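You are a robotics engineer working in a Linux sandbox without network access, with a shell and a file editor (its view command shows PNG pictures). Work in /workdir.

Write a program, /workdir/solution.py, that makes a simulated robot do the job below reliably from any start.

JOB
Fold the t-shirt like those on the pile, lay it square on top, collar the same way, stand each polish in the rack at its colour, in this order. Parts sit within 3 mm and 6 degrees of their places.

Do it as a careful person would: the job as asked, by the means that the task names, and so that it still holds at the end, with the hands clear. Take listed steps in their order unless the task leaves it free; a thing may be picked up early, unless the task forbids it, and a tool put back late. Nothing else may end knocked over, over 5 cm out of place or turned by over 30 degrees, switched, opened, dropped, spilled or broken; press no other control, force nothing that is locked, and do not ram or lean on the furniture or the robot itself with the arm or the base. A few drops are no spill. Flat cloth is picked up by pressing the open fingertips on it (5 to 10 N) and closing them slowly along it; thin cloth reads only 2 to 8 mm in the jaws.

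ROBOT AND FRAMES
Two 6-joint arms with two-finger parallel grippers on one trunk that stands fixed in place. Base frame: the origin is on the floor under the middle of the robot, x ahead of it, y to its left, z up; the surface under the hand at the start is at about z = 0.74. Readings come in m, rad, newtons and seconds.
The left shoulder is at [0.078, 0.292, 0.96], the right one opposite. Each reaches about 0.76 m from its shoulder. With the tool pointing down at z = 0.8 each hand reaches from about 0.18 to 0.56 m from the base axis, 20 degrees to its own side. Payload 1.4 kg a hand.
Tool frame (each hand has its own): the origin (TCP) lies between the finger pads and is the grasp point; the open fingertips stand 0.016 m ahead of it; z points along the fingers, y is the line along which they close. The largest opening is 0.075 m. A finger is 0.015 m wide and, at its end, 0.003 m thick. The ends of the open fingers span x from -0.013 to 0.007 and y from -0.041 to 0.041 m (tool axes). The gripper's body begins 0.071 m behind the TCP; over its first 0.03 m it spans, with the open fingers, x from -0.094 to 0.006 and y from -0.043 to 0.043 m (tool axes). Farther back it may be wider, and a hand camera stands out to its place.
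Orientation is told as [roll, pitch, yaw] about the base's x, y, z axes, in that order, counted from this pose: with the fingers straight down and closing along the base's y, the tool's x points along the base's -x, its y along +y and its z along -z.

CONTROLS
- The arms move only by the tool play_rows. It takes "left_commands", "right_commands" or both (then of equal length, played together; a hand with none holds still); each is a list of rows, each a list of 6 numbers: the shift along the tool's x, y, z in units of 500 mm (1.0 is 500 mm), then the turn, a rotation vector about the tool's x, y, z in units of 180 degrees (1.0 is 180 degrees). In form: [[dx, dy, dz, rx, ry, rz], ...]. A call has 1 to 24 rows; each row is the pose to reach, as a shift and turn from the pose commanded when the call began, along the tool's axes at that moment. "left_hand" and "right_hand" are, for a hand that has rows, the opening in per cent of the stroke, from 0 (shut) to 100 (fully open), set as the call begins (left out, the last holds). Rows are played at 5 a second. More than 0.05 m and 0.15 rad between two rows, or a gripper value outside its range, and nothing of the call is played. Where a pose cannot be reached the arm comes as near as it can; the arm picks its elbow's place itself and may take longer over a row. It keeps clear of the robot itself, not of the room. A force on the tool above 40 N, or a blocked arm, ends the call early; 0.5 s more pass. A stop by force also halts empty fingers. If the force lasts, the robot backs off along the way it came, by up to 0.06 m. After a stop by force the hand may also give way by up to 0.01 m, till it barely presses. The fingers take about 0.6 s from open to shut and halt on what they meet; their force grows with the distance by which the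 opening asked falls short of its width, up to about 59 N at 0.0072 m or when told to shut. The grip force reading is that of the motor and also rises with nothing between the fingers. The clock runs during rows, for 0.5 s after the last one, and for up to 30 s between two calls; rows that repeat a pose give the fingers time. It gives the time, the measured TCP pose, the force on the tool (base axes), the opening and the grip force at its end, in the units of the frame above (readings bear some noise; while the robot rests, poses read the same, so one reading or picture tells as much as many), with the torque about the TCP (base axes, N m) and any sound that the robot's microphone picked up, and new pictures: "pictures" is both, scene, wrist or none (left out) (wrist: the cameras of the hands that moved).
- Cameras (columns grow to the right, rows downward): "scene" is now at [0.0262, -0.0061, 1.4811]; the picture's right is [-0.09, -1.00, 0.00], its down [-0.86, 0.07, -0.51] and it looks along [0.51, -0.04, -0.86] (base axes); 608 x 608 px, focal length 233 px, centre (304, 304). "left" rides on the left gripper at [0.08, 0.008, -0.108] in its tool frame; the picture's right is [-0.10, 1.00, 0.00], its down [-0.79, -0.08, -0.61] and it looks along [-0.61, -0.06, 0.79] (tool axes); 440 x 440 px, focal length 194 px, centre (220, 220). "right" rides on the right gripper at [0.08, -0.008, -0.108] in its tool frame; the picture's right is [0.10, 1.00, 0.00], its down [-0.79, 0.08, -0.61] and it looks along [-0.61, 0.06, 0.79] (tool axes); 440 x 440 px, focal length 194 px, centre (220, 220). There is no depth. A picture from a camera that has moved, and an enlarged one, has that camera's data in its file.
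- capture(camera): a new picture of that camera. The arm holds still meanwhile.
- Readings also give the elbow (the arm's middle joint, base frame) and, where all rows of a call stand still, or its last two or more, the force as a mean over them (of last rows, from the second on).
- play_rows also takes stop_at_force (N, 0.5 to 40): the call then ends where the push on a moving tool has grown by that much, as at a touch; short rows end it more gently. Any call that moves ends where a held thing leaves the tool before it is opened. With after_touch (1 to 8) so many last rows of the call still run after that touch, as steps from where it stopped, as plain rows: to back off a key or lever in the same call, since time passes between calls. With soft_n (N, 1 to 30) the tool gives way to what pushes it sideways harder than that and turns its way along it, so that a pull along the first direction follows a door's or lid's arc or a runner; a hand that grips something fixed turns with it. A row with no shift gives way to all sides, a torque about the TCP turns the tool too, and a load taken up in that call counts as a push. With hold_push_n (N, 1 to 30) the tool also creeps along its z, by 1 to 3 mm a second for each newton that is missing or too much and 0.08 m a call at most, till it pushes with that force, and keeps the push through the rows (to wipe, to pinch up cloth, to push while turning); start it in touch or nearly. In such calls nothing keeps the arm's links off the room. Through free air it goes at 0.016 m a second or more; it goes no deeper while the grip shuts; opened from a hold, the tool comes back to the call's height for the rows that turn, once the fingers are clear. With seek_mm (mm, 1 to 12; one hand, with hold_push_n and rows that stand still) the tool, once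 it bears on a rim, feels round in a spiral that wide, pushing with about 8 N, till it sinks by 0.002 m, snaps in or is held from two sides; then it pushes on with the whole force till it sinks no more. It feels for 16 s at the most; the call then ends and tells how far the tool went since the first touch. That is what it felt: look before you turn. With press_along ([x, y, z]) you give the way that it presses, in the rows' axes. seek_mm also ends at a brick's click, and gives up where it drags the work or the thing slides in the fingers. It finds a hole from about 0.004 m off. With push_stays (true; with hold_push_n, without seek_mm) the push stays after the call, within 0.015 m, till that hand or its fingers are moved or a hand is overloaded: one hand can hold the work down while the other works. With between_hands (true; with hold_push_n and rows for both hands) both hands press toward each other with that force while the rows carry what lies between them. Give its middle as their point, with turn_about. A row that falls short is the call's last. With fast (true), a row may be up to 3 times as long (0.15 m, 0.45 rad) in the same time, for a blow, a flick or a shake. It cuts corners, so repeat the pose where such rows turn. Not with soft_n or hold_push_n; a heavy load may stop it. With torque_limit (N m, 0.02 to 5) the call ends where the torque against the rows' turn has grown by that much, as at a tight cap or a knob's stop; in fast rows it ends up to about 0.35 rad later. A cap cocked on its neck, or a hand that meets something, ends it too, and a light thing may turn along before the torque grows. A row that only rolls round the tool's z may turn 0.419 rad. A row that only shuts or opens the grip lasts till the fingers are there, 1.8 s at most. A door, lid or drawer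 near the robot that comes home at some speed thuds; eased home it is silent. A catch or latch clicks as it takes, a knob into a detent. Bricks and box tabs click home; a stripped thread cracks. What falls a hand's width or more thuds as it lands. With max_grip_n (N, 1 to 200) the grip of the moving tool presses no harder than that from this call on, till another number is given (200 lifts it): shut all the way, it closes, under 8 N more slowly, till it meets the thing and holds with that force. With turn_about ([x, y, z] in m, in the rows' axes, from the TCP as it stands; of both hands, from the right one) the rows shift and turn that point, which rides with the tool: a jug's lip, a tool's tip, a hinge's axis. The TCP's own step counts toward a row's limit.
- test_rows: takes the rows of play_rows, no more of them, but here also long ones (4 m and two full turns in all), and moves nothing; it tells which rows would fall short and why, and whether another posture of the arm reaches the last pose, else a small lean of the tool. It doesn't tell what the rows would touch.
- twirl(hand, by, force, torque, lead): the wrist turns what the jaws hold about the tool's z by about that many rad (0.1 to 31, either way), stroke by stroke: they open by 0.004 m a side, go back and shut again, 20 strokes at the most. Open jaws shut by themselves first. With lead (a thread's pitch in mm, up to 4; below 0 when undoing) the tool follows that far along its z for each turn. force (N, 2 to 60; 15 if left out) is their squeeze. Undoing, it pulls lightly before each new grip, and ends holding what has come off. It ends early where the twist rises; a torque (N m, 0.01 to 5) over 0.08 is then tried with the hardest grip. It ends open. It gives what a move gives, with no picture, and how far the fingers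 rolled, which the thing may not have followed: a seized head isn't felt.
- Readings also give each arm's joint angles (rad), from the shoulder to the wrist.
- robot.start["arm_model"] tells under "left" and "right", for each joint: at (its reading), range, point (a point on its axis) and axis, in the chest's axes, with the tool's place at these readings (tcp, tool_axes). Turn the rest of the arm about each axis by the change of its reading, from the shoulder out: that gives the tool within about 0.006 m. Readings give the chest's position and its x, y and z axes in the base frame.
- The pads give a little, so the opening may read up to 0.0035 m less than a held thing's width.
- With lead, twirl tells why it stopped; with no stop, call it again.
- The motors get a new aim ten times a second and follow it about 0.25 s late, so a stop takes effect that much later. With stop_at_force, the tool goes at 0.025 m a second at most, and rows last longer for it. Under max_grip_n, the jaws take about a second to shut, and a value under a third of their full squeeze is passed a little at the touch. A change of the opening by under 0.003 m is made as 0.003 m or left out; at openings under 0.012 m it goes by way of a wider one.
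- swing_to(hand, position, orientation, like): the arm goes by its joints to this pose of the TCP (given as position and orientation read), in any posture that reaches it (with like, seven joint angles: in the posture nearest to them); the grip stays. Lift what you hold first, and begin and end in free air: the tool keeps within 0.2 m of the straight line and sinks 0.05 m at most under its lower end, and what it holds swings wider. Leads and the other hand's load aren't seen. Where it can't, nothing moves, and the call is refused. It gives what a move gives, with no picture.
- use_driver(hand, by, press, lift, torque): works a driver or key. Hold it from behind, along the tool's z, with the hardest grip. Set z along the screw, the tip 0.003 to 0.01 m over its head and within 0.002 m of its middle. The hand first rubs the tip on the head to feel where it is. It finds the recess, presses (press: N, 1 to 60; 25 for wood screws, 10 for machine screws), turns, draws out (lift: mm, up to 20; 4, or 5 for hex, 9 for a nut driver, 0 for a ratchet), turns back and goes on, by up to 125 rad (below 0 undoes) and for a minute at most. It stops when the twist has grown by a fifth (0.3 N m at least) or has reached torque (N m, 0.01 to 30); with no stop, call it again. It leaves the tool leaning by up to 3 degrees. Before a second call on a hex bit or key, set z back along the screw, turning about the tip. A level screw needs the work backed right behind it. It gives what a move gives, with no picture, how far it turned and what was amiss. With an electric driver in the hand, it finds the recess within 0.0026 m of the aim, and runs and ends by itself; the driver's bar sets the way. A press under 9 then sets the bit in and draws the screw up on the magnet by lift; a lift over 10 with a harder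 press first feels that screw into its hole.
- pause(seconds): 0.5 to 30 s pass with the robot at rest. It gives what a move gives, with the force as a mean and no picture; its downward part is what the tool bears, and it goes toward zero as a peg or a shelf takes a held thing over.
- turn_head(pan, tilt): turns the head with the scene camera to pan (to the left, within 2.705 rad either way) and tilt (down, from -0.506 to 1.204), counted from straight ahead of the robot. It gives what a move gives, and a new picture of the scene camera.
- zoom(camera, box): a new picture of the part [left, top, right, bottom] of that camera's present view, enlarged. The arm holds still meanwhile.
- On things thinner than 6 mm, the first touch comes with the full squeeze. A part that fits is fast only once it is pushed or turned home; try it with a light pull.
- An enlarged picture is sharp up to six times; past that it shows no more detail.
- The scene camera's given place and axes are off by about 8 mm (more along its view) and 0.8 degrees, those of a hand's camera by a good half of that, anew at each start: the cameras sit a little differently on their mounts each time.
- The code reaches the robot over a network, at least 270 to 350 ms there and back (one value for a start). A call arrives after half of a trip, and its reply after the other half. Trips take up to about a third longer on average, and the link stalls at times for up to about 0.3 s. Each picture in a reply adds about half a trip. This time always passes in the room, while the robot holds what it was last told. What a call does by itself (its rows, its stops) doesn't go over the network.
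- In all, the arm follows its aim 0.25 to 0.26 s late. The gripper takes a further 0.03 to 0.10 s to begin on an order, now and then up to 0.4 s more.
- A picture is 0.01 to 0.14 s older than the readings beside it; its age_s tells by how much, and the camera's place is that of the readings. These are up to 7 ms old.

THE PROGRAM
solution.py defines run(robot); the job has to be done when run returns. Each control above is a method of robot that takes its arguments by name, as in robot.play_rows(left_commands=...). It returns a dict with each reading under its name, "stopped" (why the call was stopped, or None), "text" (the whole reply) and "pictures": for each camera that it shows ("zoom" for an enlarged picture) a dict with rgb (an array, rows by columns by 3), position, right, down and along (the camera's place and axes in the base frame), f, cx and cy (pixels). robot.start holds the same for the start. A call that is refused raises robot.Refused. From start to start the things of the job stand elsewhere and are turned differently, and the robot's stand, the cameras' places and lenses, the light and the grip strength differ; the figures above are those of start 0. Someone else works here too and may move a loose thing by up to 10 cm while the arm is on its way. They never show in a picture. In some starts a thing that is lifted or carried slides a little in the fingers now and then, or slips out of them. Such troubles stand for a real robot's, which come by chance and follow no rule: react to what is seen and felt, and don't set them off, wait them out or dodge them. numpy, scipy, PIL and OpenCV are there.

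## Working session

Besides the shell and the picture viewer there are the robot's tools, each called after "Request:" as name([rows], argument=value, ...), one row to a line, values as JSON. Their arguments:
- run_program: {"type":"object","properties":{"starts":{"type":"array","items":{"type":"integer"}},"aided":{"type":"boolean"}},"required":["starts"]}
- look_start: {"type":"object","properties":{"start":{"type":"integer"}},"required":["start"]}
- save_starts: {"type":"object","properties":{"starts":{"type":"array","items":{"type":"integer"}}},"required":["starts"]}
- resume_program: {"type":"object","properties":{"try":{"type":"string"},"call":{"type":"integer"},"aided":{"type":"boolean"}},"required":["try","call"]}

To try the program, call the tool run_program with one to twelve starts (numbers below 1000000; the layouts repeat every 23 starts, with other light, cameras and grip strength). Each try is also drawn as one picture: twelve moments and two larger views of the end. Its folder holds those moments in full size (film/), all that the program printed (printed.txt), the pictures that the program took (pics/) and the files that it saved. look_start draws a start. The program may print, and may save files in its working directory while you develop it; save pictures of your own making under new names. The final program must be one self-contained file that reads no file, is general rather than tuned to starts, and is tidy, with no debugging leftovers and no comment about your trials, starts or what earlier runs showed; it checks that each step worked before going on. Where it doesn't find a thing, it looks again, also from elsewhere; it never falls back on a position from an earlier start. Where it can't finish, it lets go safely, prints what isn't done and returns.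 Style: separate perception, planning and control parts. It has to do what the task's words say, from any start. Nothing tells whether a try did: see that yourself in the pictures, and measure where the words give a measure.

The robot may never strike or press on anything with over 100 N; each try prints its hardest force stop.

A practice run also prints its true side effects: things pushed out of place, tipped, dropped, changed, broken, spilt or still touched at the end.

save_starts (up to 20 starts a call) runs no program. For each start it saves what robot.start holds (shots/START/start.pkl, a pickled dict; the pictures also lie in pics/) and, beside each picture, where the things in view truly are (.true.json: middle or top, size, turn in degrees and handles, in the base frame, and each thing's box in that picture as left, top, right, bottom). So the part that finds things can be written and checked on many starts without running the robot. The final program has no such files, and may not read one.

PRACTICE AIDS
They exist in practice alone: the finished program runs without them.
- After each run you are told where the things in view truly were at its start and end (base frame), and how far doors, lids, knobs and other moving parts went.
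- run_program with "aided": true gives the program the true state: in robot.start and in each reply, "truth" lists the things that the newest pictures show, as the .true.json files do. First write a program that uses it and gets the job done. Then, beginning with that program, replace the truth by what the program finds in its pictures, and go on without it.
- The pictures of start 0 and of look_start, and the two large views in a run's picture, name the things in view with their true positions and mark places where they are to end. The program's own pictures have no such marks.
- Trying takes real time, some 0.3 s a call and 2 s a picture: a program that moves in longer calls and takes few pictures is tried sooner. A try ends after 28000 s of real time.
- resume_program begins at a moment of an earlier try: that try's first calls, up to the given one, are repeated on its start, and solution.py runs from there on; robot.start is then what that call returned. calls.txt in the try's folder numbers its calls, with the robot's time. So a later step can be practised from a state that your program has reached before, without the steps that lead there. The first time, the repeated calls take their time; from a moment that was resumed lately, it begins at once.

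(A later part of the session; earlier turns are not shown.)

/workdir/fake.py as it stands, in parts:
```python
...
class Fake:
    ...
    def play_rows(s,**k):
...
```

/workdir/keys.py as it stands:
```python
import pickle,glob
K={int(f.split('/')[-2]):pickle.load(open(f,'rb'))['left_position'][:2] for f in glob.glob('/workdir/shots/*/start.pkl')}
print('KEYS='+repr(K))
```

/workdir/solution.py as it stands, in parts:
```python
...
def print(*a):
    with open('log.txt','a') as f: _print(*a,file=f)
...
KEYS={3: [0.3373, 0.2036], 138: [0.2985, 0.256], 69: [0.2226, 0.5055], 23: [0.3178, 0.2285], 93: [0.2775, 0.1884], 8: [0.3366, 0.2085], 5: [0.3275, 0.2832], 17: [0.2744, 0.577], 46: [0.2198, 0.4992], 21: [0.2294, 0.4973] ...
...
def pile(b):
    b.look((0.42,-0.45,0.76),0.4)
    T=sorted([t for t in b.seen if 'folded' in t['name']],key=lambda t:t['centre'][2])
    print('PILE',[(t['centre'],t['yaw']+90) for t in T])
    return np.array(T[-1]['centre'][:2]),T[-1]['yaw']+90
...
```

View /workdir/m.png

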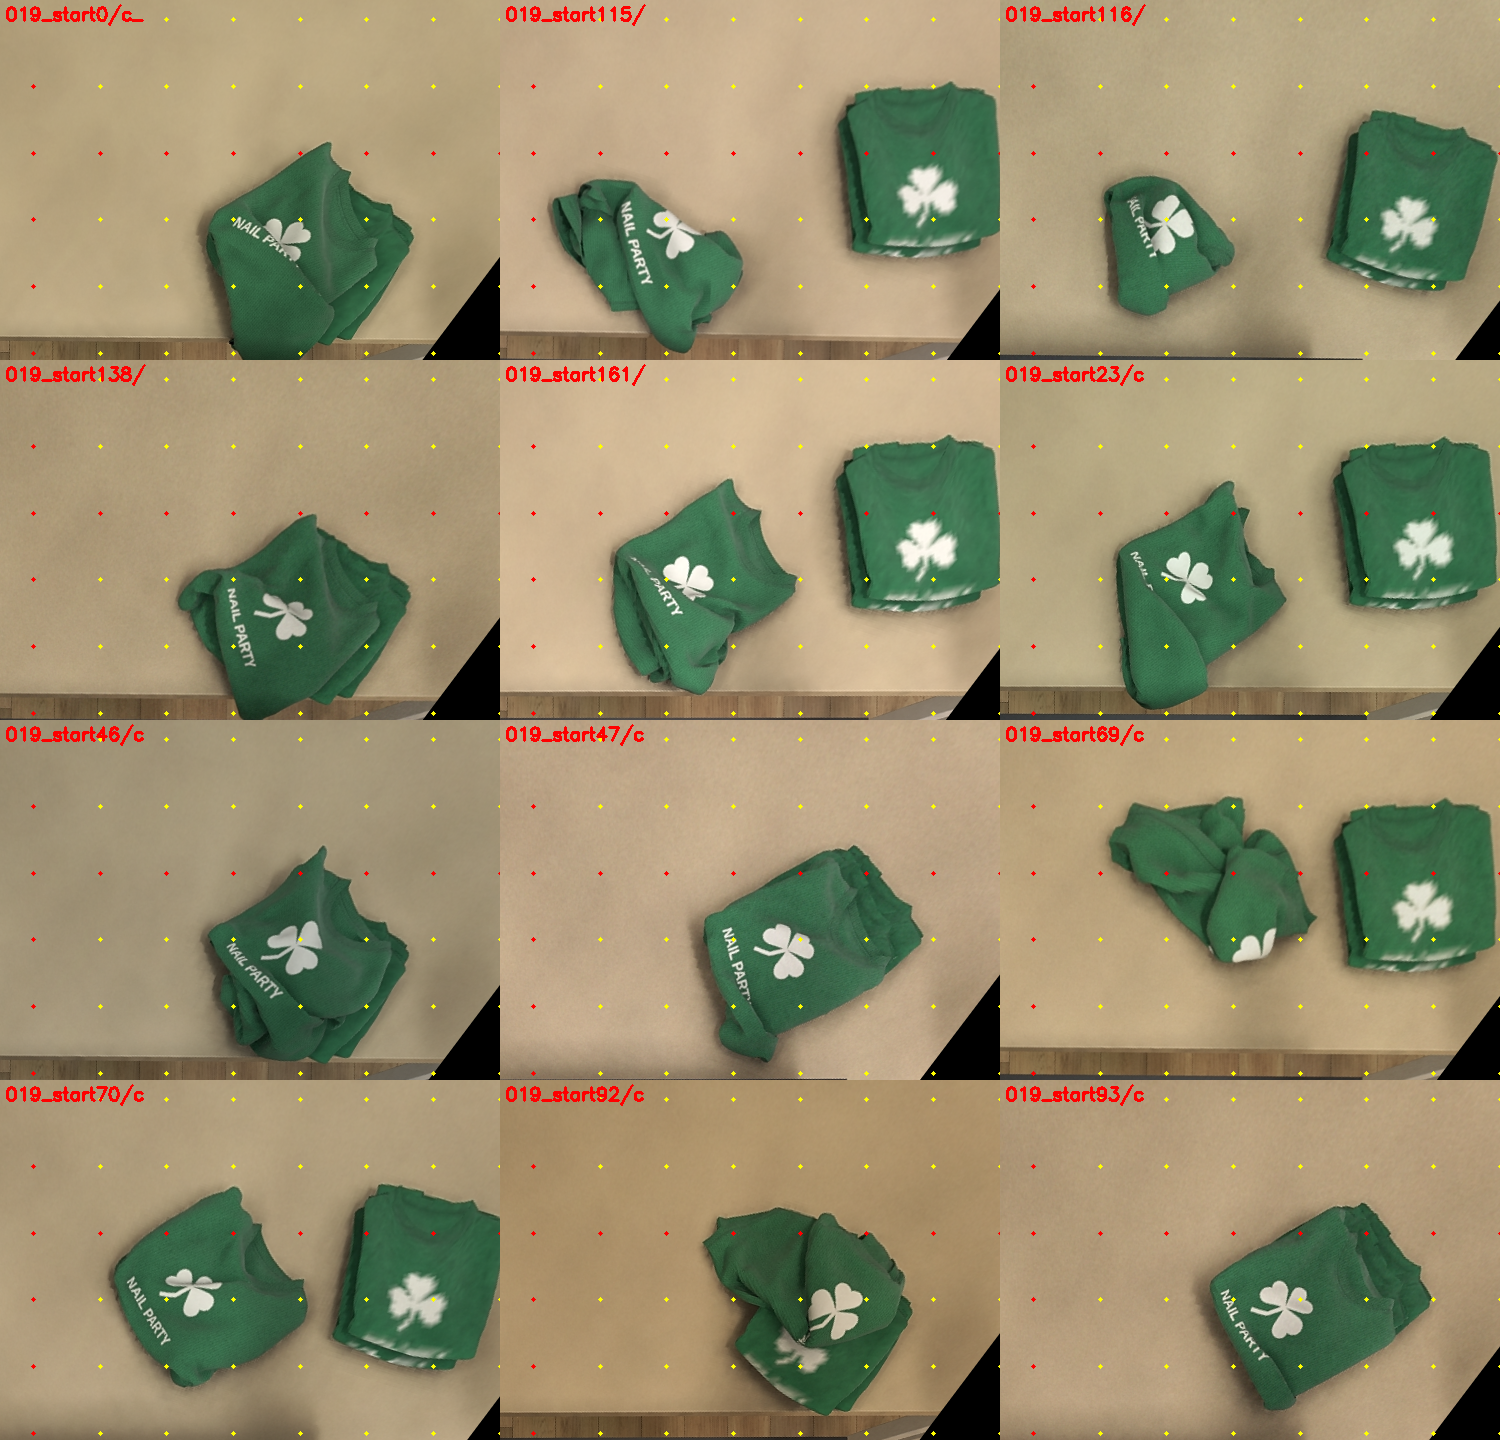

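```bash
mkdir -p /workdir/src && cd /workdir/src && cat > a_geometry.py <<'EOF'
"""Folds a t-shirt onto a pile of folded ones and stands nail polishes in their rack.

The left hand cannot reach the pile, and a neat fold takes two hands. So the pile is slid to
where both hands reach, the shirt is folded onto it, and the pile is slid back to its place.

Lengths are in metres and angles in degrees unless a name says otherwise. A pose is a pair of the
fingertips' place and the tool's axes, both in the base frame.
"""
import cv2
import numpy as np
from scipy import ndimage, optimize
from scipy.spatial.transform import Rotation

# ======================================================================================
# Geometry
# ======================================================================================
HANDS = ("left", "right")
UP = np.array([0.0, 0.0, 1.0])
TABLE = 0.74
TOOL_DOWN = np.diag([-1.0, 1.0, -1.0])
TIP = 0.016                                   # fingertips ahead of the TCP
LENS = np.array([0.08, 0.0, -0.108 - TIP])    # hand camera, from the fingertips in tool axes
WAIST = {"left": np.array([0.06, 0.3]), "right": np.array([0.06, -0.3])}  # the arms' upright axes
SHOULDER = (0.02, 0.96)                       # out from that axis, and height
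UPPER_ARM, FOREARM, WRIST_LINK = 0.264, 0.2523, 0.074
HAND = np.array([0.044, 0.0, 0.166 + TIP])    # from the last two axes to the fingertips
STIFFNESS = np.array([80.0, 80.0, 80.0, 10.0, 10.0, 10.0])  # of the joints, N m / rad


class Trouble(Exception):
    """A step could not be done."""


def unit(angle):
    angle = np.radians(angle)
    return np.stack([np.cos(angle), np.sin(angle)], -1)


def bearing(vector):
    vector = np.asarray(vector)
    return np.degrees(np.arctan2(vector[..., 1], vector[..., 0]))


def wrap(angle):
    return (angle + 180) % 360 - 180


def length(vector):
    return np.linalg.norm(vector, axis=-1)


def at_height(xy, z):
    xy = np.asarray(xy, float)
    return np.concatenate([xy, np.broadcast_to(z, xy.shape[:-1])[..., None]], -1)


def turn_between(first, second):
    """The rotation vector (rad, base axes) that takes one set of axes to another."""
    return Rotation.from_matrix(second @ first.T).as_rotvec()


def turned(axes, rotation_vector):
    return Rotation.from_rotvec(rotation_vector).as_matrix() @ axes


class Frame:
    """A place on the table with a direction; its coordinates run ahead and to the left."""

    def __init__(self, origin, angle):
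        self.origin, self.angle = np.array(origin[:2], float), float(angle)
        self.ahead, self.left = unit(angle), unit(angle + 90)

    def point(self, ahead, left=0.0):
        return self.origin + np.multiply.outer(ahead, self.ahead) + np.multiply.outer(left, self.left)

    def to_base(self, local):
        local = np.asarray(local, float)
        return self.point(local[..., 0], local[..., 1])

    def to_local(self, xy):
        offset = np.asarray(xy)[..., :2] - self.origin
        return np.stack([offset @ self.ahead, offset @ self.left], -1)

    def moved(self, ahead=0.0, left=0.0, turn=0.0):
        return Frame(self.point(ahead, left), self.angle + turn)

    def towards(self, other, share):
        return Frame(self.origin + share * (other.origin - self.origin),
                     self.angle + share * wrap(other.angle - self.angle))

    def near(self, other, distance, angle):
        return length(self.origin - other.origin) <= distance and abs(wrap(self.angle - other.angle)) <= angle


def attitude(heading, tilt=(0.0, 0.0)):
    """Tool axes: fingers down with the camera behind as seen along heading, then tilted so that
    the fingers point along the level vector tilt, by as many degrees as that is long."""
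    tilt = np.radians(tilt)
    lean = Rotation.from_rotvec(np.stack([tilt[..., 1], -tilt[..., 0], 0 * tilt[..., 0]], -1))
    return lean.as_matrix() @ Rotation.from_euler("z", heading, degrees=True).as_matrix() @ TOOL_DOWN


def arm_bearing(hand, place):
    return bearing(np.asarray(place)[..., :2] - WAIST[hand])


def posture(hand, place, axes):
    """Swing, reach and height of the wrist, and lean, side tilt and roll of the tool (rad)."""
    x, z = axes[..., 0], axes[..., 2]
    wrist = place - axes @ HAND
    out = wrist[..., :2] - WAIST[hand]
    radial = at_height(out / length(out)[..., None], 0.0)
    lean = np.arctan2((z * radial).sum(-1), -z[..., 2])
    side = np.arcsin(np.clip((z * np.cross(UP, radial)).sum(-1), -1, 1))
    unrolled = -(np.cos(lean)[..., None] * radial + np.sin(lean)[..., None] * UP)
    roll = np.arctan2(-(np.cross(unrolled, x) * z).sum(-1), (unrolled * x).sum(-1))
    return np.array([np.arctan2(out[..., 1], out[..., 0]), length(out), wrist[..., 2], lean, side, roll])


def pose_of(hand, stance):
    """The inverse of posture."""
    swing, reach, height, lean, side, roll = stance
    radial = np.array([np.cos(swing), np.sin(swing), 0.0])
    unrolled = -(np.cos(lean) * radial + np.sin(lean) * UP)
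    z = np.cos(side) * (np.sin(lean) * radial - np.cos(lean) * UP) + np.sin(side) * np.cross(UP, radial)
    x = np.cos(roll) * unrolled - np.sin(roll) * np.cross(z, unrolled)
    axes = np.stack([x, np.cross(z, x), z], 1)
    return at_height(WAIST[hand], height) + reach * radial + axes @ HAND, axes


def arm_bend(stance):
    """Span from shoulder to forearm's end, the upper arm's slant and the wrist's pitch (rad)."""
    _, reach, height, lean, _, _ = stance
    out = reach - WRIST_LINK * np.sin(lean) - SHOULDER[0]
    up = height + WRIST_LINK * np.cos(lean) - SHOULDER[1]
    span = np.hypot(out, up)
    cosine = (UPPER_ARM ** 2 + span ** 2 - FOREARM ** 2) / (2 * UPPER_ARM * span)
    slant = np.arctan2(out, up) - np.arccos(np.clip(cosine, -1, 1))
    rise = np.arctan2(up - UPPER_ARM * np.cos(slant), out - UPPER_ARM * np.sin(slant))
    return span, slant, np.pi - 1.8108 - lean + rise


def reachable(hand, place, axes, span_limit=0.5):
    stance = posture(hand, place, axes)
    span, _, pitch = arm_bend(stance)
    lens = (place + axes @ LENS)[..., 2]
    return ((span < span_limit) & (span > 0.15) & (abs(pitch) < 1.42) & (abs(stance[4]) < 1.4)
            & (abs(stance[5]) < 2.02) & (lens > TABLE + 0.032))


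def nearest_pose(hand, place, heading, tilt=(0.0, 0.0), span_limit=0.5):
    """The pose at a place with the reachable tilt that is nearest to the one wanted."""
    place, tilt = np.asarray(place, float), np.asarray(tilt, float)
    best = tilt
    if not reachable(hand, place, attitude(heading, tilt), span_limit):
        for step, count in ((6.0, 20), (1.0, 12)):
            steps = step * np.arange(-count, count + 1)
            tilts = best + np.stack(np.meshgrid(steps, steps), -1).reshape(-1, 2)
            tilts = tilts[reachable(hand, place, attitude(heading, tilts), span_limit)]
            if not len(tilts):
                raise Trouble(f"the {hand} hand cannot reach {np.round(place, 2)}")
            best = tilts[length(tilts - tilt).argmin()]
    return place, attitude(heading, best)


def joint_axes(hand, pose):
    """A point and a direction for each joint's axis, from the shoulder out."""
    stance = posture(hand, *pose)
    swing, reach, height, lean, _, _ = stance
    slant = arm_bend(stance)[1]
    radial = np.array([np.cos(swing), np.sin(swing), 0.0])
    across = np.cross(UP, radial)
    shoulder = at_height(WAIST[hand], SHOULDER[1]) + SHOULDER[0] * radial
    elbow = shoulder + UPPER_ARM * (np.sin(slant) * radial + np.cos(slant) * UP)
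    wrist = at_height(WAIST[hand], height) + reach * radial
    link = np.sin(lean) * radial - np.cos(lean) * UP
    return [(at_height(WAIST[hand], 0.0), UP), (shoulder, across), (elbow, across),
            (wrist - WRIST_LINK * link, across), (wrist, np.cross(link, across)), (wrist, pose[1][:, 2])]


def pressing(hand, pose, force):
    """The pose to command so that the soft arm, held at pose, bears there with force (N)."""
    place, axes = pose
    for (point, axis), stiffness in reversed(list(zip(joint_axes(hand, pose), STIFFNESS))):
        turn = axis * (np.cross(pose[0] - point, force) @ axis) / stiffness
        place, axes = point + turned(place - point, turn), turned(axes, turn)
    return place, axes

EOF
cat > d_control.py <<'EOF'

# ======================================================================================
# Control
# ======================================================================================
FULL_OPENING = 0.075
LONGEST_ROW, WIDEST_ROW, ROWS_A_CALL = 0.046, 0.14, 24


class Arms:
    """Moves the hands through poses and keeps track of what they were last told."""

    def __init__(self, robot):
        self.robot, self.reply = robot, robot.start
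        self.aim = {hand: self.pose(hand) for hand in HANDS}

    def pose(self, hand):
        axes = Rotation.from_euler("xyz", self.reply[hand + "_orientation"]).as_matrix() @ TOOL_DOWN
        return np.array(self.reply[hand + "_position"]) + TIP * axes[:, 2], axes

    def gap(self, hand):
        return self.reply[hand + "_finger_gap"]

    def squeeze(self, hand):
        return self.reply[hand + "_finger_force"]

    def rows(self, hand, poses):
        start, frame = self.aim[hand]
        start = start - TIP * frame[:, 2]
        return [np.r_[frame.T @ (place - TIP * axes[:, 2] - start) / 0.5,
                      Rotation.from_matrix(frame.T @ axes).as_rotvec() / np.pi].tolist() for place, axes in poses]

    def play(self, poses, opening=None, **options):
        """One call, with one row for each pose. Tells whether it ran to its end."""
        for hand in poses:
            options[hand + "_commands"] = self.rows(hand, poses[hand])
            if opening is not None:
                options[hand + "_hand"] = float(np.clip(100 * opening / FULL_OPENING, 0, 100))
        self.reply = self.robot.play_rows(**options)
        done = not self.reply["stopped"] and "out of reach" not in self.reply["text"]
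        for hand in poses:
            self.aim[hand] = poses[hand][-1] if done else self.pose(hand)
        return done

    def between(self, way, step):
        """Fills in a way of poses for one hand or two, so that no row is too long."""
        rows = {hand: [] for hand in way}
        last = {hand: self.aim[hand] for hand in way}
        for goals in zip(*way.values()):
            legs = {hand: (goal[0] - last[hand][0], turn_between(last[hand][1], goal[1]))
                    for hand, goal in zip(way, goals)}
            count = int(np.ceil(max(1e-6, *(max(length(shift) / step, length(turn) / WIDEST_ROW,
                                                (length(shift) + TIP * length(turn)) / 0.0495)
                                            for shift, turn in legs.values()))))
            for hand, (shift, turn) in legs.items():
                place, axes = last[hand]
                rows[hand] += [(place + shift * i / count, turned(axes, turn * i / count))
                               for i in range(1, count + 1)]
                last[hand] = rows[hand][-1]
        return rows

    def follow(self, way, step=LONGEST_ROW, opening=None, **options):
        """Goes straight from pose to pose. Tells whether it got to the last one."""
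        rows = self.between(way, step)
        for first in range(0, len(next(iter(rows.values()))), ROWS_A_CALL):
            part = {hand: rows[hand][first:first + ROWS_A_CALL] for hand in rows}
            if not self.play(part, opening if first == 0 else None, **options):
                return False
        return True

    def swing(self, goals):
        """The way to goals on which the arms turn about their upright axes."""
        ends = {hand: (posture(hand, *self.aim[hand]), posture(hand, *goals[hand])) for hand in goals}
        for count in range(1, 90):
            way = {hand: [pose_of(hand, start + (end - start) * i / count) for i in range(count + 1)]
                   for hand, (start, end) in ends.items()}
            if all(length(a[0] - b[0]) < LONGEST_ROW and length(turn_between(a[1], b[1])) < WIDEST_ROW
                   for poses in way.values() for a, b in zip(poses, poses[1:])):
                break
        return {hand: poses[1:] for hand, poses in way.items()}

    def travel(self, goals, opening=None, then=None):
        """Swings to goals through free air and goes straight on through the poses in then."""
        way = self.swing(goals)
        return self.follow({hand: way[hand] + (then[hand] if then else []) for hand in way}, opening=opening)

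    def stay(self, hands, rows=1, opening=None, **options):
        return self.play({hand: [self.aim[hand]] * rows for hand in hands}, opening, **options)

EOF
cat > dbg.py <<'EOF'

# ---------------------------------------------------------------- debugging wrapper (never in the final file)
import pickle, sys, traceback, time
np.set_printoptions(precision=4, suppress=True, linewidth=200)
def log(*a):
    with open('log.txt', 'a') as f: print(*a, file=f)
Frame.__repr__ = lambda s: f'F({s.origin[0]:.4f},{s.origin[1]:.4f},{s.angle:.1f})'
RECORD = []
_play = Arms.play
def play(s, poses, opening=None, **o):
    done = _play(s, poses, opening, **o); r = s.reply
    f = sys._getframe(1)
    while f.f_code.co_name in ('follow', 'travel', 'stay', 'move', 'reach'): f = f.f_back
    tag = f'{f.f_code.co_name}:{f.f_lineno}'
    for h in poses:
        p, R = s.pose(h); cp, cR = poses[h][-1]
        log(f"{r['clock']:6.1f} {tag} {h[0]}{len(poses[h])} p", np.round(p, 3), 'err', np.round(1000 * (p - cp)).astype(int), 'rot', np.round(np.degrees(turn_between(cR, R))).astype(int),
            'F', np.round(r[h + '_ft_force']).astype(int), 'gap', round(1000 * r[h + '_finger_gap'], 1), round(r[h + '_finger_force']), r['stopped'] or '')
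    std = ('clock', 'left_', 'right_', 'chest', 'head pan', 'left joints allow', 'right joints allow', 'truth', 'pictures')
    extra = [l for l in r['text'].split('\n') if not l.startswith(std)]
    if extra: log('    TEXT', extra)
    RECORD.append((tag, {h: poses[h][-1] for h in poses}, {k: v for k, v in r.items() if k not in ('pictures', 'text', 'truth')}))
    pickle.dump(RECORD, open('record.pkl', 'wb'))
    return done
Arms.play = play
def variant(robot, starts):
    for i, s in enumerate(starts):
        if abs(robot.start['left_position'][0] - KEYS[s][0]) + abs(robot.start['left_position'][1] - KEYS[s][1]) < 0.002: return i
    return 0
def test(arms, way):
    r = arms.robot.test_rows(**{h + '_commands': arms.rows(h, way[h]) for h in way})
    return [l for l in r['text'].split('\n') if not l.startswith(('clock', 'left_', 'right_', 'chest', 'head pan', 'truth', 'pictures'))]
EOF
cat > ../x1.py <<'EOF'
def half_way(flat,goal,rel=28):
    """flat: frame at pinch line's middle; goal: centre of the half-folded shirt"""
    def two(f,z,t=0,lo=0):
        return {h:nearest_pose(h,at_height(f.point(0,s*0.149),TABLE+z),f.angle-90,t*f.ahead*(h=='right')+(lo*unit(arm_bearing(h,f.point(0,s*0.149))) if h=='left' else 0),0.495) for h,s in (('left',1),('right',-1))}
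    top=flat.moved(0.06); first=goal.moved(0.122)
    L=[two(flat.towards(top,t),0.06+0.24*t) for t in (0.3,0.6,1)]
    L+=[two(Frame(top.towards(first,t*t).origin,top.towards(first,t).angle),0.30) for t in (0.25,0.5,0.75,1)]
    L+=[two(goal.moved(0.122-0.244*t),0.012+0.255*(1-t),rel*t,LO*t) for t in np.linspace(0,1,9)]
    return {h:[w[h] for w in L] for h in HANDS}
def side_way(half,pile,tl,tr,lag=0,W=0.215,T=0.39):
    def two(f,z,t=0,k=0):
        return {'left':nearest_pose('left',at_height(f.point(0.08),z),f.angle+180,-tl*f.ahead-t*f.left,0.503),
                'right':nearest_pose('right',at_height(f.point(-0.1),z),f.angle-k*lag,tr*f.ahead-t*f.left,0.495)}
    a=half.moved(0,0.1075); b=pile.moved(0,T-1.5*W); z0=0.782
    L=[two(a,0.80),two(a,0.745)]+[two(a.towards(b,t*t),0.745+(z0+T-0.745)*t,0,t) for t in (0.25,0.5,0.75,1)]
    L+=[two(pile.moved(0,-W/2+(T-W)*(1-t)),z0+T-(T-W)*t,0,1) for t in (0.33,0.66,1)]
    L+=[two(pile.moved(0,-W/2+W*t),z0+0.012+(W-0.012)*(1-t),20*t,1) for t in np.linspace(0.125,1,8)]
    return {h:[w[h] for w in L] for h in HANDS}
def run(robot):
    global LO
    V=variant(robot,[0,23,46,69]); arms=Arms(robot)
    CLEAR={'left':nearest_pose('left',[0.36,0.50,0.93],34,10*unit(34)),'right':nearest_pose('right',[0.16,-0.64,0.93],-74,5*unit(-74))}
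    if V==0:
        arms.travel(CLEAR)
        for xy,head,tilt in (((0.32,0.32),0,0),((0.42,0.42),-70,30),((0.36,0.3),80,25),((0.62,0.47),17,35)):
            h='left'; p=nearest_pose(h,at_height(xy,TABLE),head,tilt*unit(head))
            arms.travel({h:(p[0]+0.1*UP,p[1])},0.07,{h:[(p[0]+0.01*UP,p[1])]})
            for F in (3,6,9): arms.follow({h:[pressing(h,p,-F*UP)]}); arms.stay([h],3)
            arms.follow({h:[p,(p[0]+0.1*UP,p[1])]})
    elif V==1:
        flat=Frame((0.51,-0.14),0); LO=0
        w=half_way(flat,Frame((0.5,-0.07),70)); arms.travel({h:w[h][0] for h in HANDS})
        for a in (60,70,80,90):
            for cx in (0.47,0.52):
                for LO in (0,15,30,42):
                    try: t=test(arms,half_way(flat,Frame((cx,-0.07),a)))
                    except Trouble as e: t=str(e)
                    log('HALF',a,cx,LO,t)
    else:
        half=Frame((0.5,-0.07),70)
        w=side_way(half,Frame((0.40,-0.34),75),30,30,20); arms.travel({h:(w[h][0][0]+0.05*UP,w[h][0][1]) for h in HANDS})
        if V==2: G=[(0.41,-0.345,78,tl,tr) for tl in (10,20,30,40) for tr in (0,10,20,30)]
        else: G=[(x,y,ps,30,20) for ps in (65,78,90) for x in (0.38,0.405,0.43) for y in (-0.33,-0.36,-0.39)]
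        for x,y,ps,tl,tr in G:
            try: t=test(arms,side_way(half,Frame((x,y),ps),tl,tr,15))
            except Trouble as e: t=str(e)
            log('SIDE',x,y,ps,tl,tr,t)
EOF
cat > ../mk.sh <<'EOF'
#!/bin/bash
cd /workdir; (cat src/[a-e]_*.py; python3 keys.py; cat src/dbg.py "$@") > solution.py; python3 -m py_compile solution.py; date
EOF
cd ..; ./mk.sh x1.py; python3 -c "
import solution as S,numpy as np,time
S.LO=20
t=time.time()
w=S.half_way(S.Frame((0.51,-0.14),0),S.Frame((0.5,-0.07),70))
for h in w:
    for p in w[h]: print(h,p[0].round(3),np.degrees(S.posture(h,*p)[3:]).round())
w=S.side_way(S.Frame((0.5,-0.07),70),S.Frame((0.41,-0.345),78),30,20,15)
for h in w:
    for p in w[h]: print(h,p[0].round(3),np.degrees(S.posture(h,*p)[3:]).round())
print(time.time()-t)
"
```

```text
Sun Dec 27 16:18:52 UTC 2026
left [0.528 0.009 0.872] [ 20.   2. -54.]
left [0.546 0.009 0.944] [ 29.   2. -55.]
left [0.57  0.009 1.04 ] [ 44.  -1. -57.]
left [0.523 0.014 1.04 ] [ 39.   3. -38.]
left [0.477 0.028 1.04 ] [ 32.   2. -20.]
left [0.436 0.055 1.04 ] [24. -1. -4.]
left [0.402 0.096 1.04 ] [18. -3.  9.]
left [0.402 0.096 1.007] [12. -1.  9.]
left [0.391 0.067 0.975] [ 8.  1. 14.]
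left [0.381 0.038 0.943] [ 5. -0. 17.]
left [0.37  0.01  0.911] [ 7. -0. 21.]
left [ 0.36  -0.019  0.88 ] [10. -0. 24.]
left [ 0.35  -0.048  0.848] [12. -1. 27.]
left [ 0.339 -0.076  0.816] [15. -1. 31.]
left [ 0.329 -0.105  0.784] [17. -1. 33.]
left [ 0.318 -0.134  0.752] [20. -1. 36.]
right [ 0.528 -0.289  0.872] [  0.   0. -86.]
right [ 0.546 -0.289  0.944] [  8.   1. -86.]
right [ 0.57  -0.289  1.04 ] [ 25.   2. -86.]
right [ 0.613 -0.271  1.04 ] [ 36.   1. -71.]
right [ 0.648 -0.216  1.04 ] [ 44.   5. -60.]
right [ 0.672 -0.127  1.04 ] [ 54.   4. -51.]
right [ 0.682 -0.006  1.04 ] [ 66.  -1. -43.]
right [ 0.682 -0.006  1.007] [ 62.  -1. -42.]
right [ 0.671 -0.035  0.975] [ 54.   2. -41.]
right [ 0.661 -0.064  0.943] [ 47.   5. -40.]
right [ 0.65  -0.092  0.911] [ 41.   9. -38.]
right [ 0.64  -0.121  0.88 ] [ 35.  13. -35.]
right [ 0.63  -0.15   0.848] [ 29.  13. -32.]
right [ 0.619 -0.178  0.816] [ 24.  18. -28.]
right [ 0.609 -0.207  0.784] [ 20.  22. -25.]
right [ 0.598 -0.236  0.752] [ 15.  27. -20.]
left [0.426 0.042 0.8  ] [  5. -30. -80.]
left [0.426 0.042 0.745] [  5. -30. -80.]
left [0.422 0.024 0.852] [  6. -29. -77.]
left [ 0.41  -0.032  0.959] [ 11. -28. -68.]
left [ 0.389 -0.124  1.065] [ 37. -24. -50.]
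left [ 0.361 -0.253  1.172] [ 72. -23. -29.]
left [ 0.417 -0.265  1.114] [ 71. -25. -31.]
left [ 0.474 -0.277  1.057] [ 72. -21. -36.]
left [ 0.532 -0.289  0.997] [ 79. -17. -39.]
left [ 0.505 -0.284  0.972] [ 70. -19. -39.]
left [ 0.479 -0.278  0.946] [ 62. -18. -39.]
left [ 0.453 -0.272  0.921] [ 55. -18. -40.]
left [ 0.427 -0.267  0.896] [ 48. -13. -40.]
left [ 0.4   -0.261  0.87 ] [ 43. -11. -40.]
left [ 0.374 -0.256  0.845] [ 37.  -8. -39.]
left [ 0.348 -0.25   0.819] [ 34.  -5. -37.]
left [ 0.321 -0.244  0.794] [ 36.  -1. -35.]
right [ 0.365 -0.127  0.8  ] [15. 13. 41.]
right [ 0.365 -0.127  0.745] [15. 13. 41.]
right [ 0.362 -0.146  0.852] [14. 14. 41.]
right [ 0.354 -0.203  0.959] [11. 17. 48.]
right [ 0.341 -0.297  1.065] [17. 20. 65.]
right [ 0.323 -0.429  1.172] [37. 14. 85.]
right [ 0.38  -0.441  1.114] [26. 18. 85.]
right [ 0.436 -0.453  1.057] [17. 19. 85.]
right [ 0.494 -0.465  0.997] [13. 17. 83.]
right [ 0.468 -0.46   0.972] [ 7. 19. 86.]
right [ 0.442 -0.454  0.946] [ 0. 21. 88.]
right [ 0.415 -0.448  0.921] [ 2. 21. 89.]
right [ 0.389 -0.443  0.896] [ 4. 22. 90.]
right [ 0.363 -0.437  0.87 ] [ 6. 23. 91.]
right [ 0.337 -0.432  0.845] [ 8. 24. 93.]
right [ 0.31  -0.426  0.819] [ 9. 25. 95.]
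right [ 0.284 -0.42   0.794] [10. 27. 99.]
0.094390869140625
```

Request:
run_program(starts=[0,23,46,69])

```text
start 0: the program ran to its end; ended at 55 s after 33 calls; force stops 0; side effects: none; picture: runs/021_start0/film.png
truly, at the start (base frame, m): green t-shirt middle [0.524, -0.14, 0.742], its own corners (two of the hem, then the upper outer ends) [[0.264, 0.042, 0.742], [0.264, -0.322, 0.743], [0.651, -0.415, 0.743], [0.651, 0.134, 0.743]], the middle of its top edge [0.748, -0.14, 0.742], 100% lying open; party rack middle [0.665, 0.279, 0.75], turned -38.0 degrees; party polish middle [0.597, 0.154, 0.766], turned -81.0 degrees; party polish middle [0.514, 0.343, 0.766], turned 145.0 degrees; party polish middle [0.514, 0.15, 0.766], turned -52.0 degrees; party polish middle [0.415, 0.123, 0.766], turned -143.0 degrees; party polish middle [0.452, 0.228, 0.766], turned 179.0 degrees
truly, at the end (base frame, m): green t-shirt middle [0.524, -0.14, 0.742], its own corners (two of the hem, then the upper outer ends) [[0.264, 0.042, 0.742], [0.264, -0.322, 0.743], [0.651, -0.415, 0.743], [0.651, 0.134, 0.743]], the middle of its top edge [0.748, -0.14, 0.742], 100% lying open; party rack middle [0.665, 0.279, 0.75], turned -38.0 degrees; party polish middle [0.597, 0.154, 0.766], turned -81.0 degrees; party polish middle [0.514, 0.343, 0.766], turned 145.0 degrees; party polish middle [0.514, 0.15, 0.766], turned -52.0 degrees; party polish middle [0.415, 0.123, 0.766], turned -143.0 degrees; party polish middle [0.452, 0.228, 0.766], turned 179.0 degrees; folded green t-shirt middle [0.472, -0.57, 0.771], turned -85.0 degrees; folded green t-shirt middle [0.473, -0.563, 0.75], turned -87.0 degrees

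start 23: the program ran to its end; ended at 17 s after 33 calls; force stops 0; side effects: none; picture: runs/021_start23/film.png
truly, at the start (base frame, m): green t-shirt middle [0.524, -0.14, 0.742], its own corners (two of the hem, then the upper outer ends) [[0.264, 0.042, 0.742], [0.264, -0.322, 0.743], [0.651, -0.414, 0.743], [0.651, 0.134, 0.743]], the middle of its top edge [0.748, -0.14, 0.742], 100% lying open; party rack middle [0.665, 0.279, 0.75], turned -38.0 degrees; party polish middle [0.597, 0.154, 0.766], turned -81.0 degrees; party polish middle [0.514, 0.343, 0.766], turned 145.0 degrees; party polish middle [0.514, 0.15, 0.766], turned -52.0 degrees; party polish middle [0.415, 0.123, 0.766], turned -143.0 degrees; party polish middle [0.452, 0.228, 0.766], turned 179.0 degrees
truly, at the end (base frame, m): green t-shirt middle [0.524, -0.14, 0.742], its own corners (two of the hem, then the upper outer ends) [[0.264, 0.042, 0.742], [0.264, -0.322, 0.743], [0.651, -0.414, 0.743], [0.651, 0.134, 0.743]], the middle of its top edge [0.748, -0.14, 0.742], 100% lying open; party rack middle [0.665, 0.279, 0.75], turned -38.0 degrees; party polish middle [0.597, 0.154, 0.766], turned -81.0 degrees; party polish middle [0.514, 0.15, 0.766], turned -52.0 degrees; party polish middle [0.415, 0.123, 0.766], turned -143.0 degrees; party polish middle [0.452, 0.228, 0.766], turned 179.0 degrees; folded green t-shirt middle [0.472, -0.57, 0.771], turned -85.0 degrees; folded green t-shirt middle [0.473, -0.563, 0.75], turned -87.0 degrees

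start 46: the program ran to its end; ended at 10 s after 17 calls; force stops 0; side effects: none; picture: runs/021_start46/film.png
truly, at the start (base frame, m): green t-shirt middle [0.524, -0.14, 0.742], its own corners (two of the hem, then the upper outer ends) [[0.264, 0.042, 0.742], [0.264, -0.322, 0.743], [0.651, -0.415, 0.743], [0.651, 0.134, 0.743]], the middle of its top edge [0.748, -0.14, 0.742], 100% lying open; party rack middle [0.665, 0.279, 0.75], turned -38.0 degrees; party polish middle [0.597, 0.154, 0.766], turned -81.0 degrees; party polish middle [0.514, 0.343, 0.766], turned 145.0 degrees; party polish middle [0.514, 0.15, 0.766], turned -52.0 degrees; party polish middle [0.415, 0.123, 0.766], turned -143.0 degrees; party polish middle [0.452, 0.228, 0.766], turned 179.0 degrees
truly, at the end (base frame, m): green t-shirt middle [0.524, -0.14, 0.742], its own corners (two of the hem, then the upper outer ends) [[0.264, 0.042, 0.742], [0.264, -0.322, 0.743], [0.651, -0.415, 0.743], [0.651, 0.134, 0.743]], the middle of its top edge [0.748, -0.14, 0.742], 100% lying open; party rack middle [0.665, 0.279, 0.75], turned -38.0 degrees; party polish middle [0.597, 0.154, 0.766], turned -81.0 degrees; party polish middle [0.514, 0.343, 0.766], turned 145.0 degrees; party polish middle [0.514, 0.15, 0.766], turned -52.0 degrees; party polish middle [0.415, 0.123, 0.766], turned -143.0 degrees; party polish middle [0.452, 0.228, 0.766], turned 179.0 degrees

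start 69: the program ran to its end; ended at 13 s after 20 calls; force stops 0; side effects: none; picture: runs/021_start69/film.png
truly, at the start (base frame, m): green t-shirt middle [0.524, -0.14, 0.742], its own corners (two of the hem, then the upper outer ends) [[0.264, 0.042, 0.742], [0.264, -0.322, 0.743], [0.651, -0.415, 0.743], [0.651, 0.134, 0.743]], the middle of its top edge [0.748, -0.14, 0.742], 100% lying open; party rack middle [0.665, 0.279, 0.75], turned -38.0 degrees; party polish middle [0.597, 0.154, 0.766], turned -81.0 degrees; party polish middle [0.514, 0.343, 0.766], turned 145.0 degrees; party polish middle [0.514, 0.15, 0.766], turned -52.0 degrees; party polish middle [0.415, 0.123, 0.766], turned -143.0 degrees; party polish middle [0.452, 0.228, 0.766], turned 179.0 degrees
truly, at the end (base frame, m): green t-shirt middle [0.524, -0.14, 0.742], its own corners (two of the hem, then the upper outer ends) [[0.264, 0.042, 0.742], [0.264, -0.322, 0.743], [0.651, -0.415, 0.743], [0.651, 0.134, 0.743]], the middle of its top edge [0.748, -0.14, 0.742], 100% lying open; party rack middle [0.665, 0.279, 0.75], turned -38.0 degrees; party polish middle [0.597, 0.154, 0.766], turned -81.0 degrees; party polish middle [0.514, 0.343, 0.766], turned 145.0 degrees; party polish middle [0.514, 0.15, 0.766], turned -52.0 degrees; party polish middle [0.415, 0.123, 0.766], turned -143.0 degrees; party polish middle [0.452, 0.228, 0.766], turned 179.0 degrees
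```

```bash
cd /workdir; cat runs/021_start0/log.txt | cut -c1-200; for s in 23 46 69; do cut -c1-260 runs/021_start$s/log.txt; done
```

```text
   4.3 run:333 l17 p [0.36  0.497 0.93 ] err [ 0 -3  0] rot [0 0 0] F [-7 -4 -2] gap 74.9 0 
   4.3 run:333 r17 p [ 0.161 -0.639  0.93 ] err [1 1 0] rot [0 0 0] F [-1  2 -1] gap 74.9 0 
   6.6 run:336 l7 p [0.321 0.319 0.75 ] err [ 1 -1  0] rot [0 0 0] F [0 1 2] gap 70.1 0 
   7.6 run:337 l1 p [0.321 0.319 0.74 ] err [ 1 -1  4] rot [0 0 0] F [1 2 5] gap 69.8 0 
   9.0 run:337 l3 p [0.321 0.319 0.74 ] err [ 1 -1  4] rot [0 0 0] F [0 1 4] gap 70.1 0 
  10.1 run:337 l1 p [0.321 0.319 0.74 ] err [ 2 -1  7] rot [0 0 0] F [0 1 7] gap 69.8 0 
  11.5 run:337 l3 p [0.321 0.319 0.741] err [ 2 -1  7] rot [0 0 0] F [0 0 6] gap 69.8 0 
  12.6 run:337 l1 p [0.321 0.319 0.74 ] err [ 3  0 10] rot [0 0 0] F [ 0  0 10] gap 69.8 0 
  14.0 run:337 l3 p [0.321 0.319 0.741] err [ 2  0 10] rot [0 0 0] F [ 0 -1  9] gap 69.8 0 
  15.7 run:338 l4 p [0.32  0.319 0.834] err [ 0 -1 -6] rot [0 0 0] F [ 0  0 -3] gap 70.1 0 
  18.9 run:336 l12 p [0.421 0.419 0.752] err [ 1 -1  2] rot [0 0 0] F [-3 -2  1] gap 70.1 0 
  20.0 run:337 l1 p [0.419 0.418 0.742] err [ 4 -2  9] rot [ 0 -1  0] F [-3  1  6] gap 70.1 0 
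  21.5 run:337 l3 p [0.419 0.419 0.742] err [ 5 -1  9] rot [ 0 -1  0] F [-1  0  4] gap 70.1 0 
  22.6 run:337 l1 p [0.418 0.42  0.742] err [10 -1 15] rot [ 0 -2  0] F [-2 -2  8] gap 70.1 0 
  24.0 run:337 l3 p [0.418 0.42  0.742] err [10 -1 16] rot [ 0 -2  0] F [-1 -1  7] gap 70.1 0 
  25.1 run:337 l1 p [0.418 0.42  0.742] err [16 -1 22] rot [-1 -3  0] F [ 1  0 10] gap 69.8 0 
  26.6 run:337 l3 p [0.418 0.42  0.742] err [16 -1 22] rot [-1 -3  0] F [ 0  0 11] gap 69.8 0 
  28.2 run:338 l4 p [0.419 0.419 0.836] err [-1 -1 -4] rot [0 1 0] F [-2 -1 -3] gap 70.1 0 
  33.7 run:336 l23 p [0.361 0.299 0.752] err [ 1 -1  2] rot [0 0 0] F [0 0 3] gap 70.1 0 
  34.7 run:337 l1 p [0.357 0.3   0.742] err [3 1 6] rot [0 0 0] F [1 0 7] gap 70.1 0 
  36.1 run:337 l3 p [0.357 0.3   0.742] err [3 1 6] rot [0 0 0] F [-1  0  6] gap 70.1 0 
  37.1 run:337 l1 p [0.357 0.299 0.742] err [ 8  2 10] rot [ 1 -1  0] F [1 0 8] gap 70.1 0 
  38.5 run:337 l3 p [0.357 0.3   0.742] err [ 8  2 10] rot [ 1 -1  0] F [0 0 8] gap 69.8 0 
  39.6 run:337 l1 p [0.357 0.3   0.742] err [13  4 14] rot [ 1 -2  0] F [-2  0 11] gap 69.8 0 
  41.1 run:337 l3 p [0.357 0.3   0.742] err [13  4 14] rot [ 1 -2  0] F [-3  0 11] gap 69.8 0 
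  42.7 run:338 l4 p [0.359 0.3   0.838] err [-1  0 -2] rot [0 0 0] F [-1  0 -3] gap 70.1 0 
  46.0 run:336 l12 p [0.622 0.47  0.751] err [2 0 1] rot [0 0 0] F [-2  0  3] gap 70.1 0 
  47.0 run:337 l1 p [0.609 0.466 0.731] err [ 6  1 10] rot [ 1 -1  0] F [7 1 2] gap 70.1 0 
  48.4 run:337 l3 p [0.609 0.466 0.731] err [ 5  1 10] rot [ 1 -1  0] F [ 0 -1  2] gap 70.1 0 
  49.5 run:337 l1 p [0.608 0.465 0.73 ] err [22  6 28] rot [ 2 -5  0] F [-8 -3  6] gap 69.8 0 
  51.0 run:337 l3 p [0.608 0.466 0.73 ] err [22  6 28] rot [ 2 -5  0] F [-1 -1  5] gap 69.8 0 
  52.0 run:337 l1 p [0.607 0.465 0.73 ] err [39 11 44] rot [ 3 -8  0] F [-8 -4 10] gap 69.8 0 
  53.4 run:337 l3 p [0.607 0.465 0.73 ] err [39 11 44] rot [ 3 -8  0] F [-4 -1  9] gap 69.8 0 
  55.2 run:338 l5 p [0.618 0.47  0.836] err [-2  0 -4] rot [0 0 0] F [-3 -1 -2] gap 70.1 0 
   3.3 run:341 l12 p [0.527 0.01  0.875] err [-1  1  3] rot [0 0 0] F [-7  6  0] gap 75.0 0 
   3.3 run:341 r12 p [ 0.527 -0.29   0.873] err [-1 -1  1] rot [0 0 0] F [-9  2 -1] gap 75.0 0 
HALF 60 0.47 0 ['every row is in reach']
HALF 60 0.47 15 ['every row is in reach']
HALF 60 0.47 30 ['every row is in reach']
HALF 60 0.47 42 ["left hand would fall short: row 16 (row 16: the arm would meet the robot's body; short by 0.018 m and 0.035 rad; no clear posture reaches the last pose from here; it does with the tool turned by [-0.192, 0.087, -0.157] rad about the base axes
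HALF 60 0.52 0 ['every row is in reach']
HALF 60 0.52 15 ['every row is in reach']
HALF 60 0.52 30 ['every row is in reach']
HALF 60 0.52 42 ['every row is in reach']
HALF 70 0.47 0 ['every row is in reach']
HALF 70 0.47 15 ['every row is in reach']
HALF 70 0.47 30 ['every row is in reach']
HALF 70 0.47 42 ["left hand would fall short: row 16 (row 16: the arm would meet the robot's body; short by 0.021 m and 0.052 rad; no clear posture reaches the last pose from here; it does with the tool turned by [-0.227, 0.052, -0.122] rad about the base axes
HALF 70 0.52 0 ['every row is in reach']
HALF 70 0.52 15 ['every row is in reach']
HALF 70 0.52 30 ['every row is in reach']
HALF 70 0.52 42 ['every row is in reach']
HALF 80 0.47 0 ['every row is in reach']
HALF 80 0.47 15 ['every row is in reach']
HALF 80 0.47 30 ['every row is in reach']
HALF 80 0.47 42 ['every row is in reach']
HALF 80 0.52 0 ['every row is in reach']
HALF 80 0.52 15 ['every row is in reach']
HALF 80 0.52 30 ['every row is in reach']
HALF 80 0.52 42 ['every row is in reach']
HALF 90 0.47 0 ['every row is in reach']
HALF 90 0.47 15 ['every row is in reach']
HALF 90 0.47 30 ['every row is in reach']
HALF 90 0.47 42 ['every row is in reach']
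HALF 90 0.52 0 ['every row is in reach']
HALF 90 0.52 15 ['every row is in reach']
HALF 90 0.52 30 ['every row is in reach']
HALF 90 0.52 42 ['every row is in reach']
   3.9 run:350 l15 p [0.425 0.043 0.849] err [-1  1 -1] rot [0 0 0] F [-8  4  0] gap 74.9 0 
   3.9 run:350 r15 p [ 0.364 -0.126  0.849] err [-1  1 -1] rot [0 1 0] F [ 0  0 -2] gap 74.9 0 
SIDE 0.41 -0.345 78 10 0 ['left hand would fall short: row 1, 2, 3, 4 (row 1: the arm would meet the other arm; short by 0.005 m and 0.035 rad; another posture of the arm reaches the last pose)', 'right hand would fall short: row 2, 3 (row 2: the arm would mee
SIDE 0.41 -0.345 78 10 10 ['every row is in reach']
SIDE 0.41 -0.345 78 10 20 ['every row is in reach']
SIDE 0.41 -0.345 78 10 30 ['every row is in reach']
SIDE 0.41 -0.345 78 20 0 ['every row is in reach']
SIDE 0.41 -0.345 78 20 10 ['every row is in reach']
SIDE 0.41 -0.345 78 20 20 ['every row is in reach']
SIDE 0.41 -0.345 78 20 30 ['every row is in reach']
SIDE 0.41 -0.345 78 30 0 ['every row is in reach']
SIDE 0.41 -0.345 78 30 10 ['every row is in reach']
SIDE 0.41 -0.345 78 30 20 ['every row is in reach']
SIDE 0.41 -0.345 78 30 30 ['every row is in reach']
SIDE 0.41 -0.345 78 40 0 ['every row is in reach']
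SIDE 0.41 -0.345 78 40 10 ['every row is in reach']
SIDE 0.41 -0.345 78 40 20 ['every row is in reach']
SIDE 0.41 -0.345 78 40 30 ['every row is in reach']
   3.8 run:350 l15 p [0.425 0.044 0.851] err [-2  2  1] rot [0 0 0] F [-9  4 -1] gap 75.0 0 
   3.8 run:350 r15 p [ 0.364 -0.128  0.85 ] err [-1 -1  0] rot [0 0 0] F [3 1 0] gap 75.0 0 
SIDE 0.38 -0.33 65 30 20 ["right hand would fall short: row 17 (row 17: the arm would meet the robot's body; short by 0.003 m and 0.0 rad; no clear posture reaches the last pose from here; it does with the tool turned by [-0.244, -0.017, -0.105] rad about the 
SIDE 0.38 -0.36 65 30 20 ["right hand would fall short: row 17 (row 17: the arm would meet the robot's body; short by 0.006 m and 0.0 rad; no clear posture reaches the last pose from here; it does with the tool turned by [-0.192, 0.175, -0.052] rad about the b
SIDE 0.38 -0.39 65 30 20 the left hand cannot reach [ 0.51 -0.36  1.  ]
SIDE 0.405 -0.33 65 30 20 ['every row is in reach']
SIDE 0.405 -0.36 65 30 20 the left hand cannot reach [ 0.54 -0.33  1.  ]
SIDE 0.405 -0.39 65 30 20 the left hand cannot reach [ 0.54 -0.36  1.  ]
SIDE 0.43 -0.33 65 30 20 the left hand cannot reach [ 0.56 -0.3   1.  ]
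SIDE 0.43 -0.36 65 30 20 the left hand cannot reach [ 0.56 -0.33  1.  ]
SIDE 0.43 -0.39 65 30 20 the left hand cannot reach [ 0.51 -0.34  1.06]
SIDE 0.38 -0.33 78 30 20 ['every row is in reach']
SIDE 0.38 -0.36 78 30 20 ['every row is in reach']
SIDE 0.38 -0.39 78 30 20 ['every row is in reach']
SIDE 0.405 -0.33 78 30 20 ['every row is in reach']
SIDE 0.405 -0.36 78 30 20 ['every row is in reach']
SIDE 0.405 -0.39 78 30 20 the left hand cannot reach [ 0.53 -0.33  1.  ]
SIDE 0.43 -0.33 78 30 20 ['every row is in reach']
SIDE 0.43 -0.36 78 30 20 ['every row is in reach']
SIDE 0.43 -0.39 78 30 20 the left hand cannot reach [ 0.55 -0.33  1.  ]
SIDE 0.38 -0.33 90 30 20 ['every row is in reach']
SIDE 0.38 -0.36 90 30 20 ['every row is in reach']
SIDE 0.38 -0.39 90 30 20 ['every row is in reach']
SIDE 0.405 -0.33 90 30 20 ['every row is in reach']
SIDE 0.405 -0.36 90 30 20 ['every row is in reach']
SIDE 0.405 -0.39 90 30 20 ['every row is in reach']
SIDE 0.43 -0.33 90 30 20 ['every row is in reach']
SIDE 0.43 -0.36 90 30 20 ['every row is in reach']
SIDE 0.43 -0.39 90 30 20 ['every row is in reach']
```

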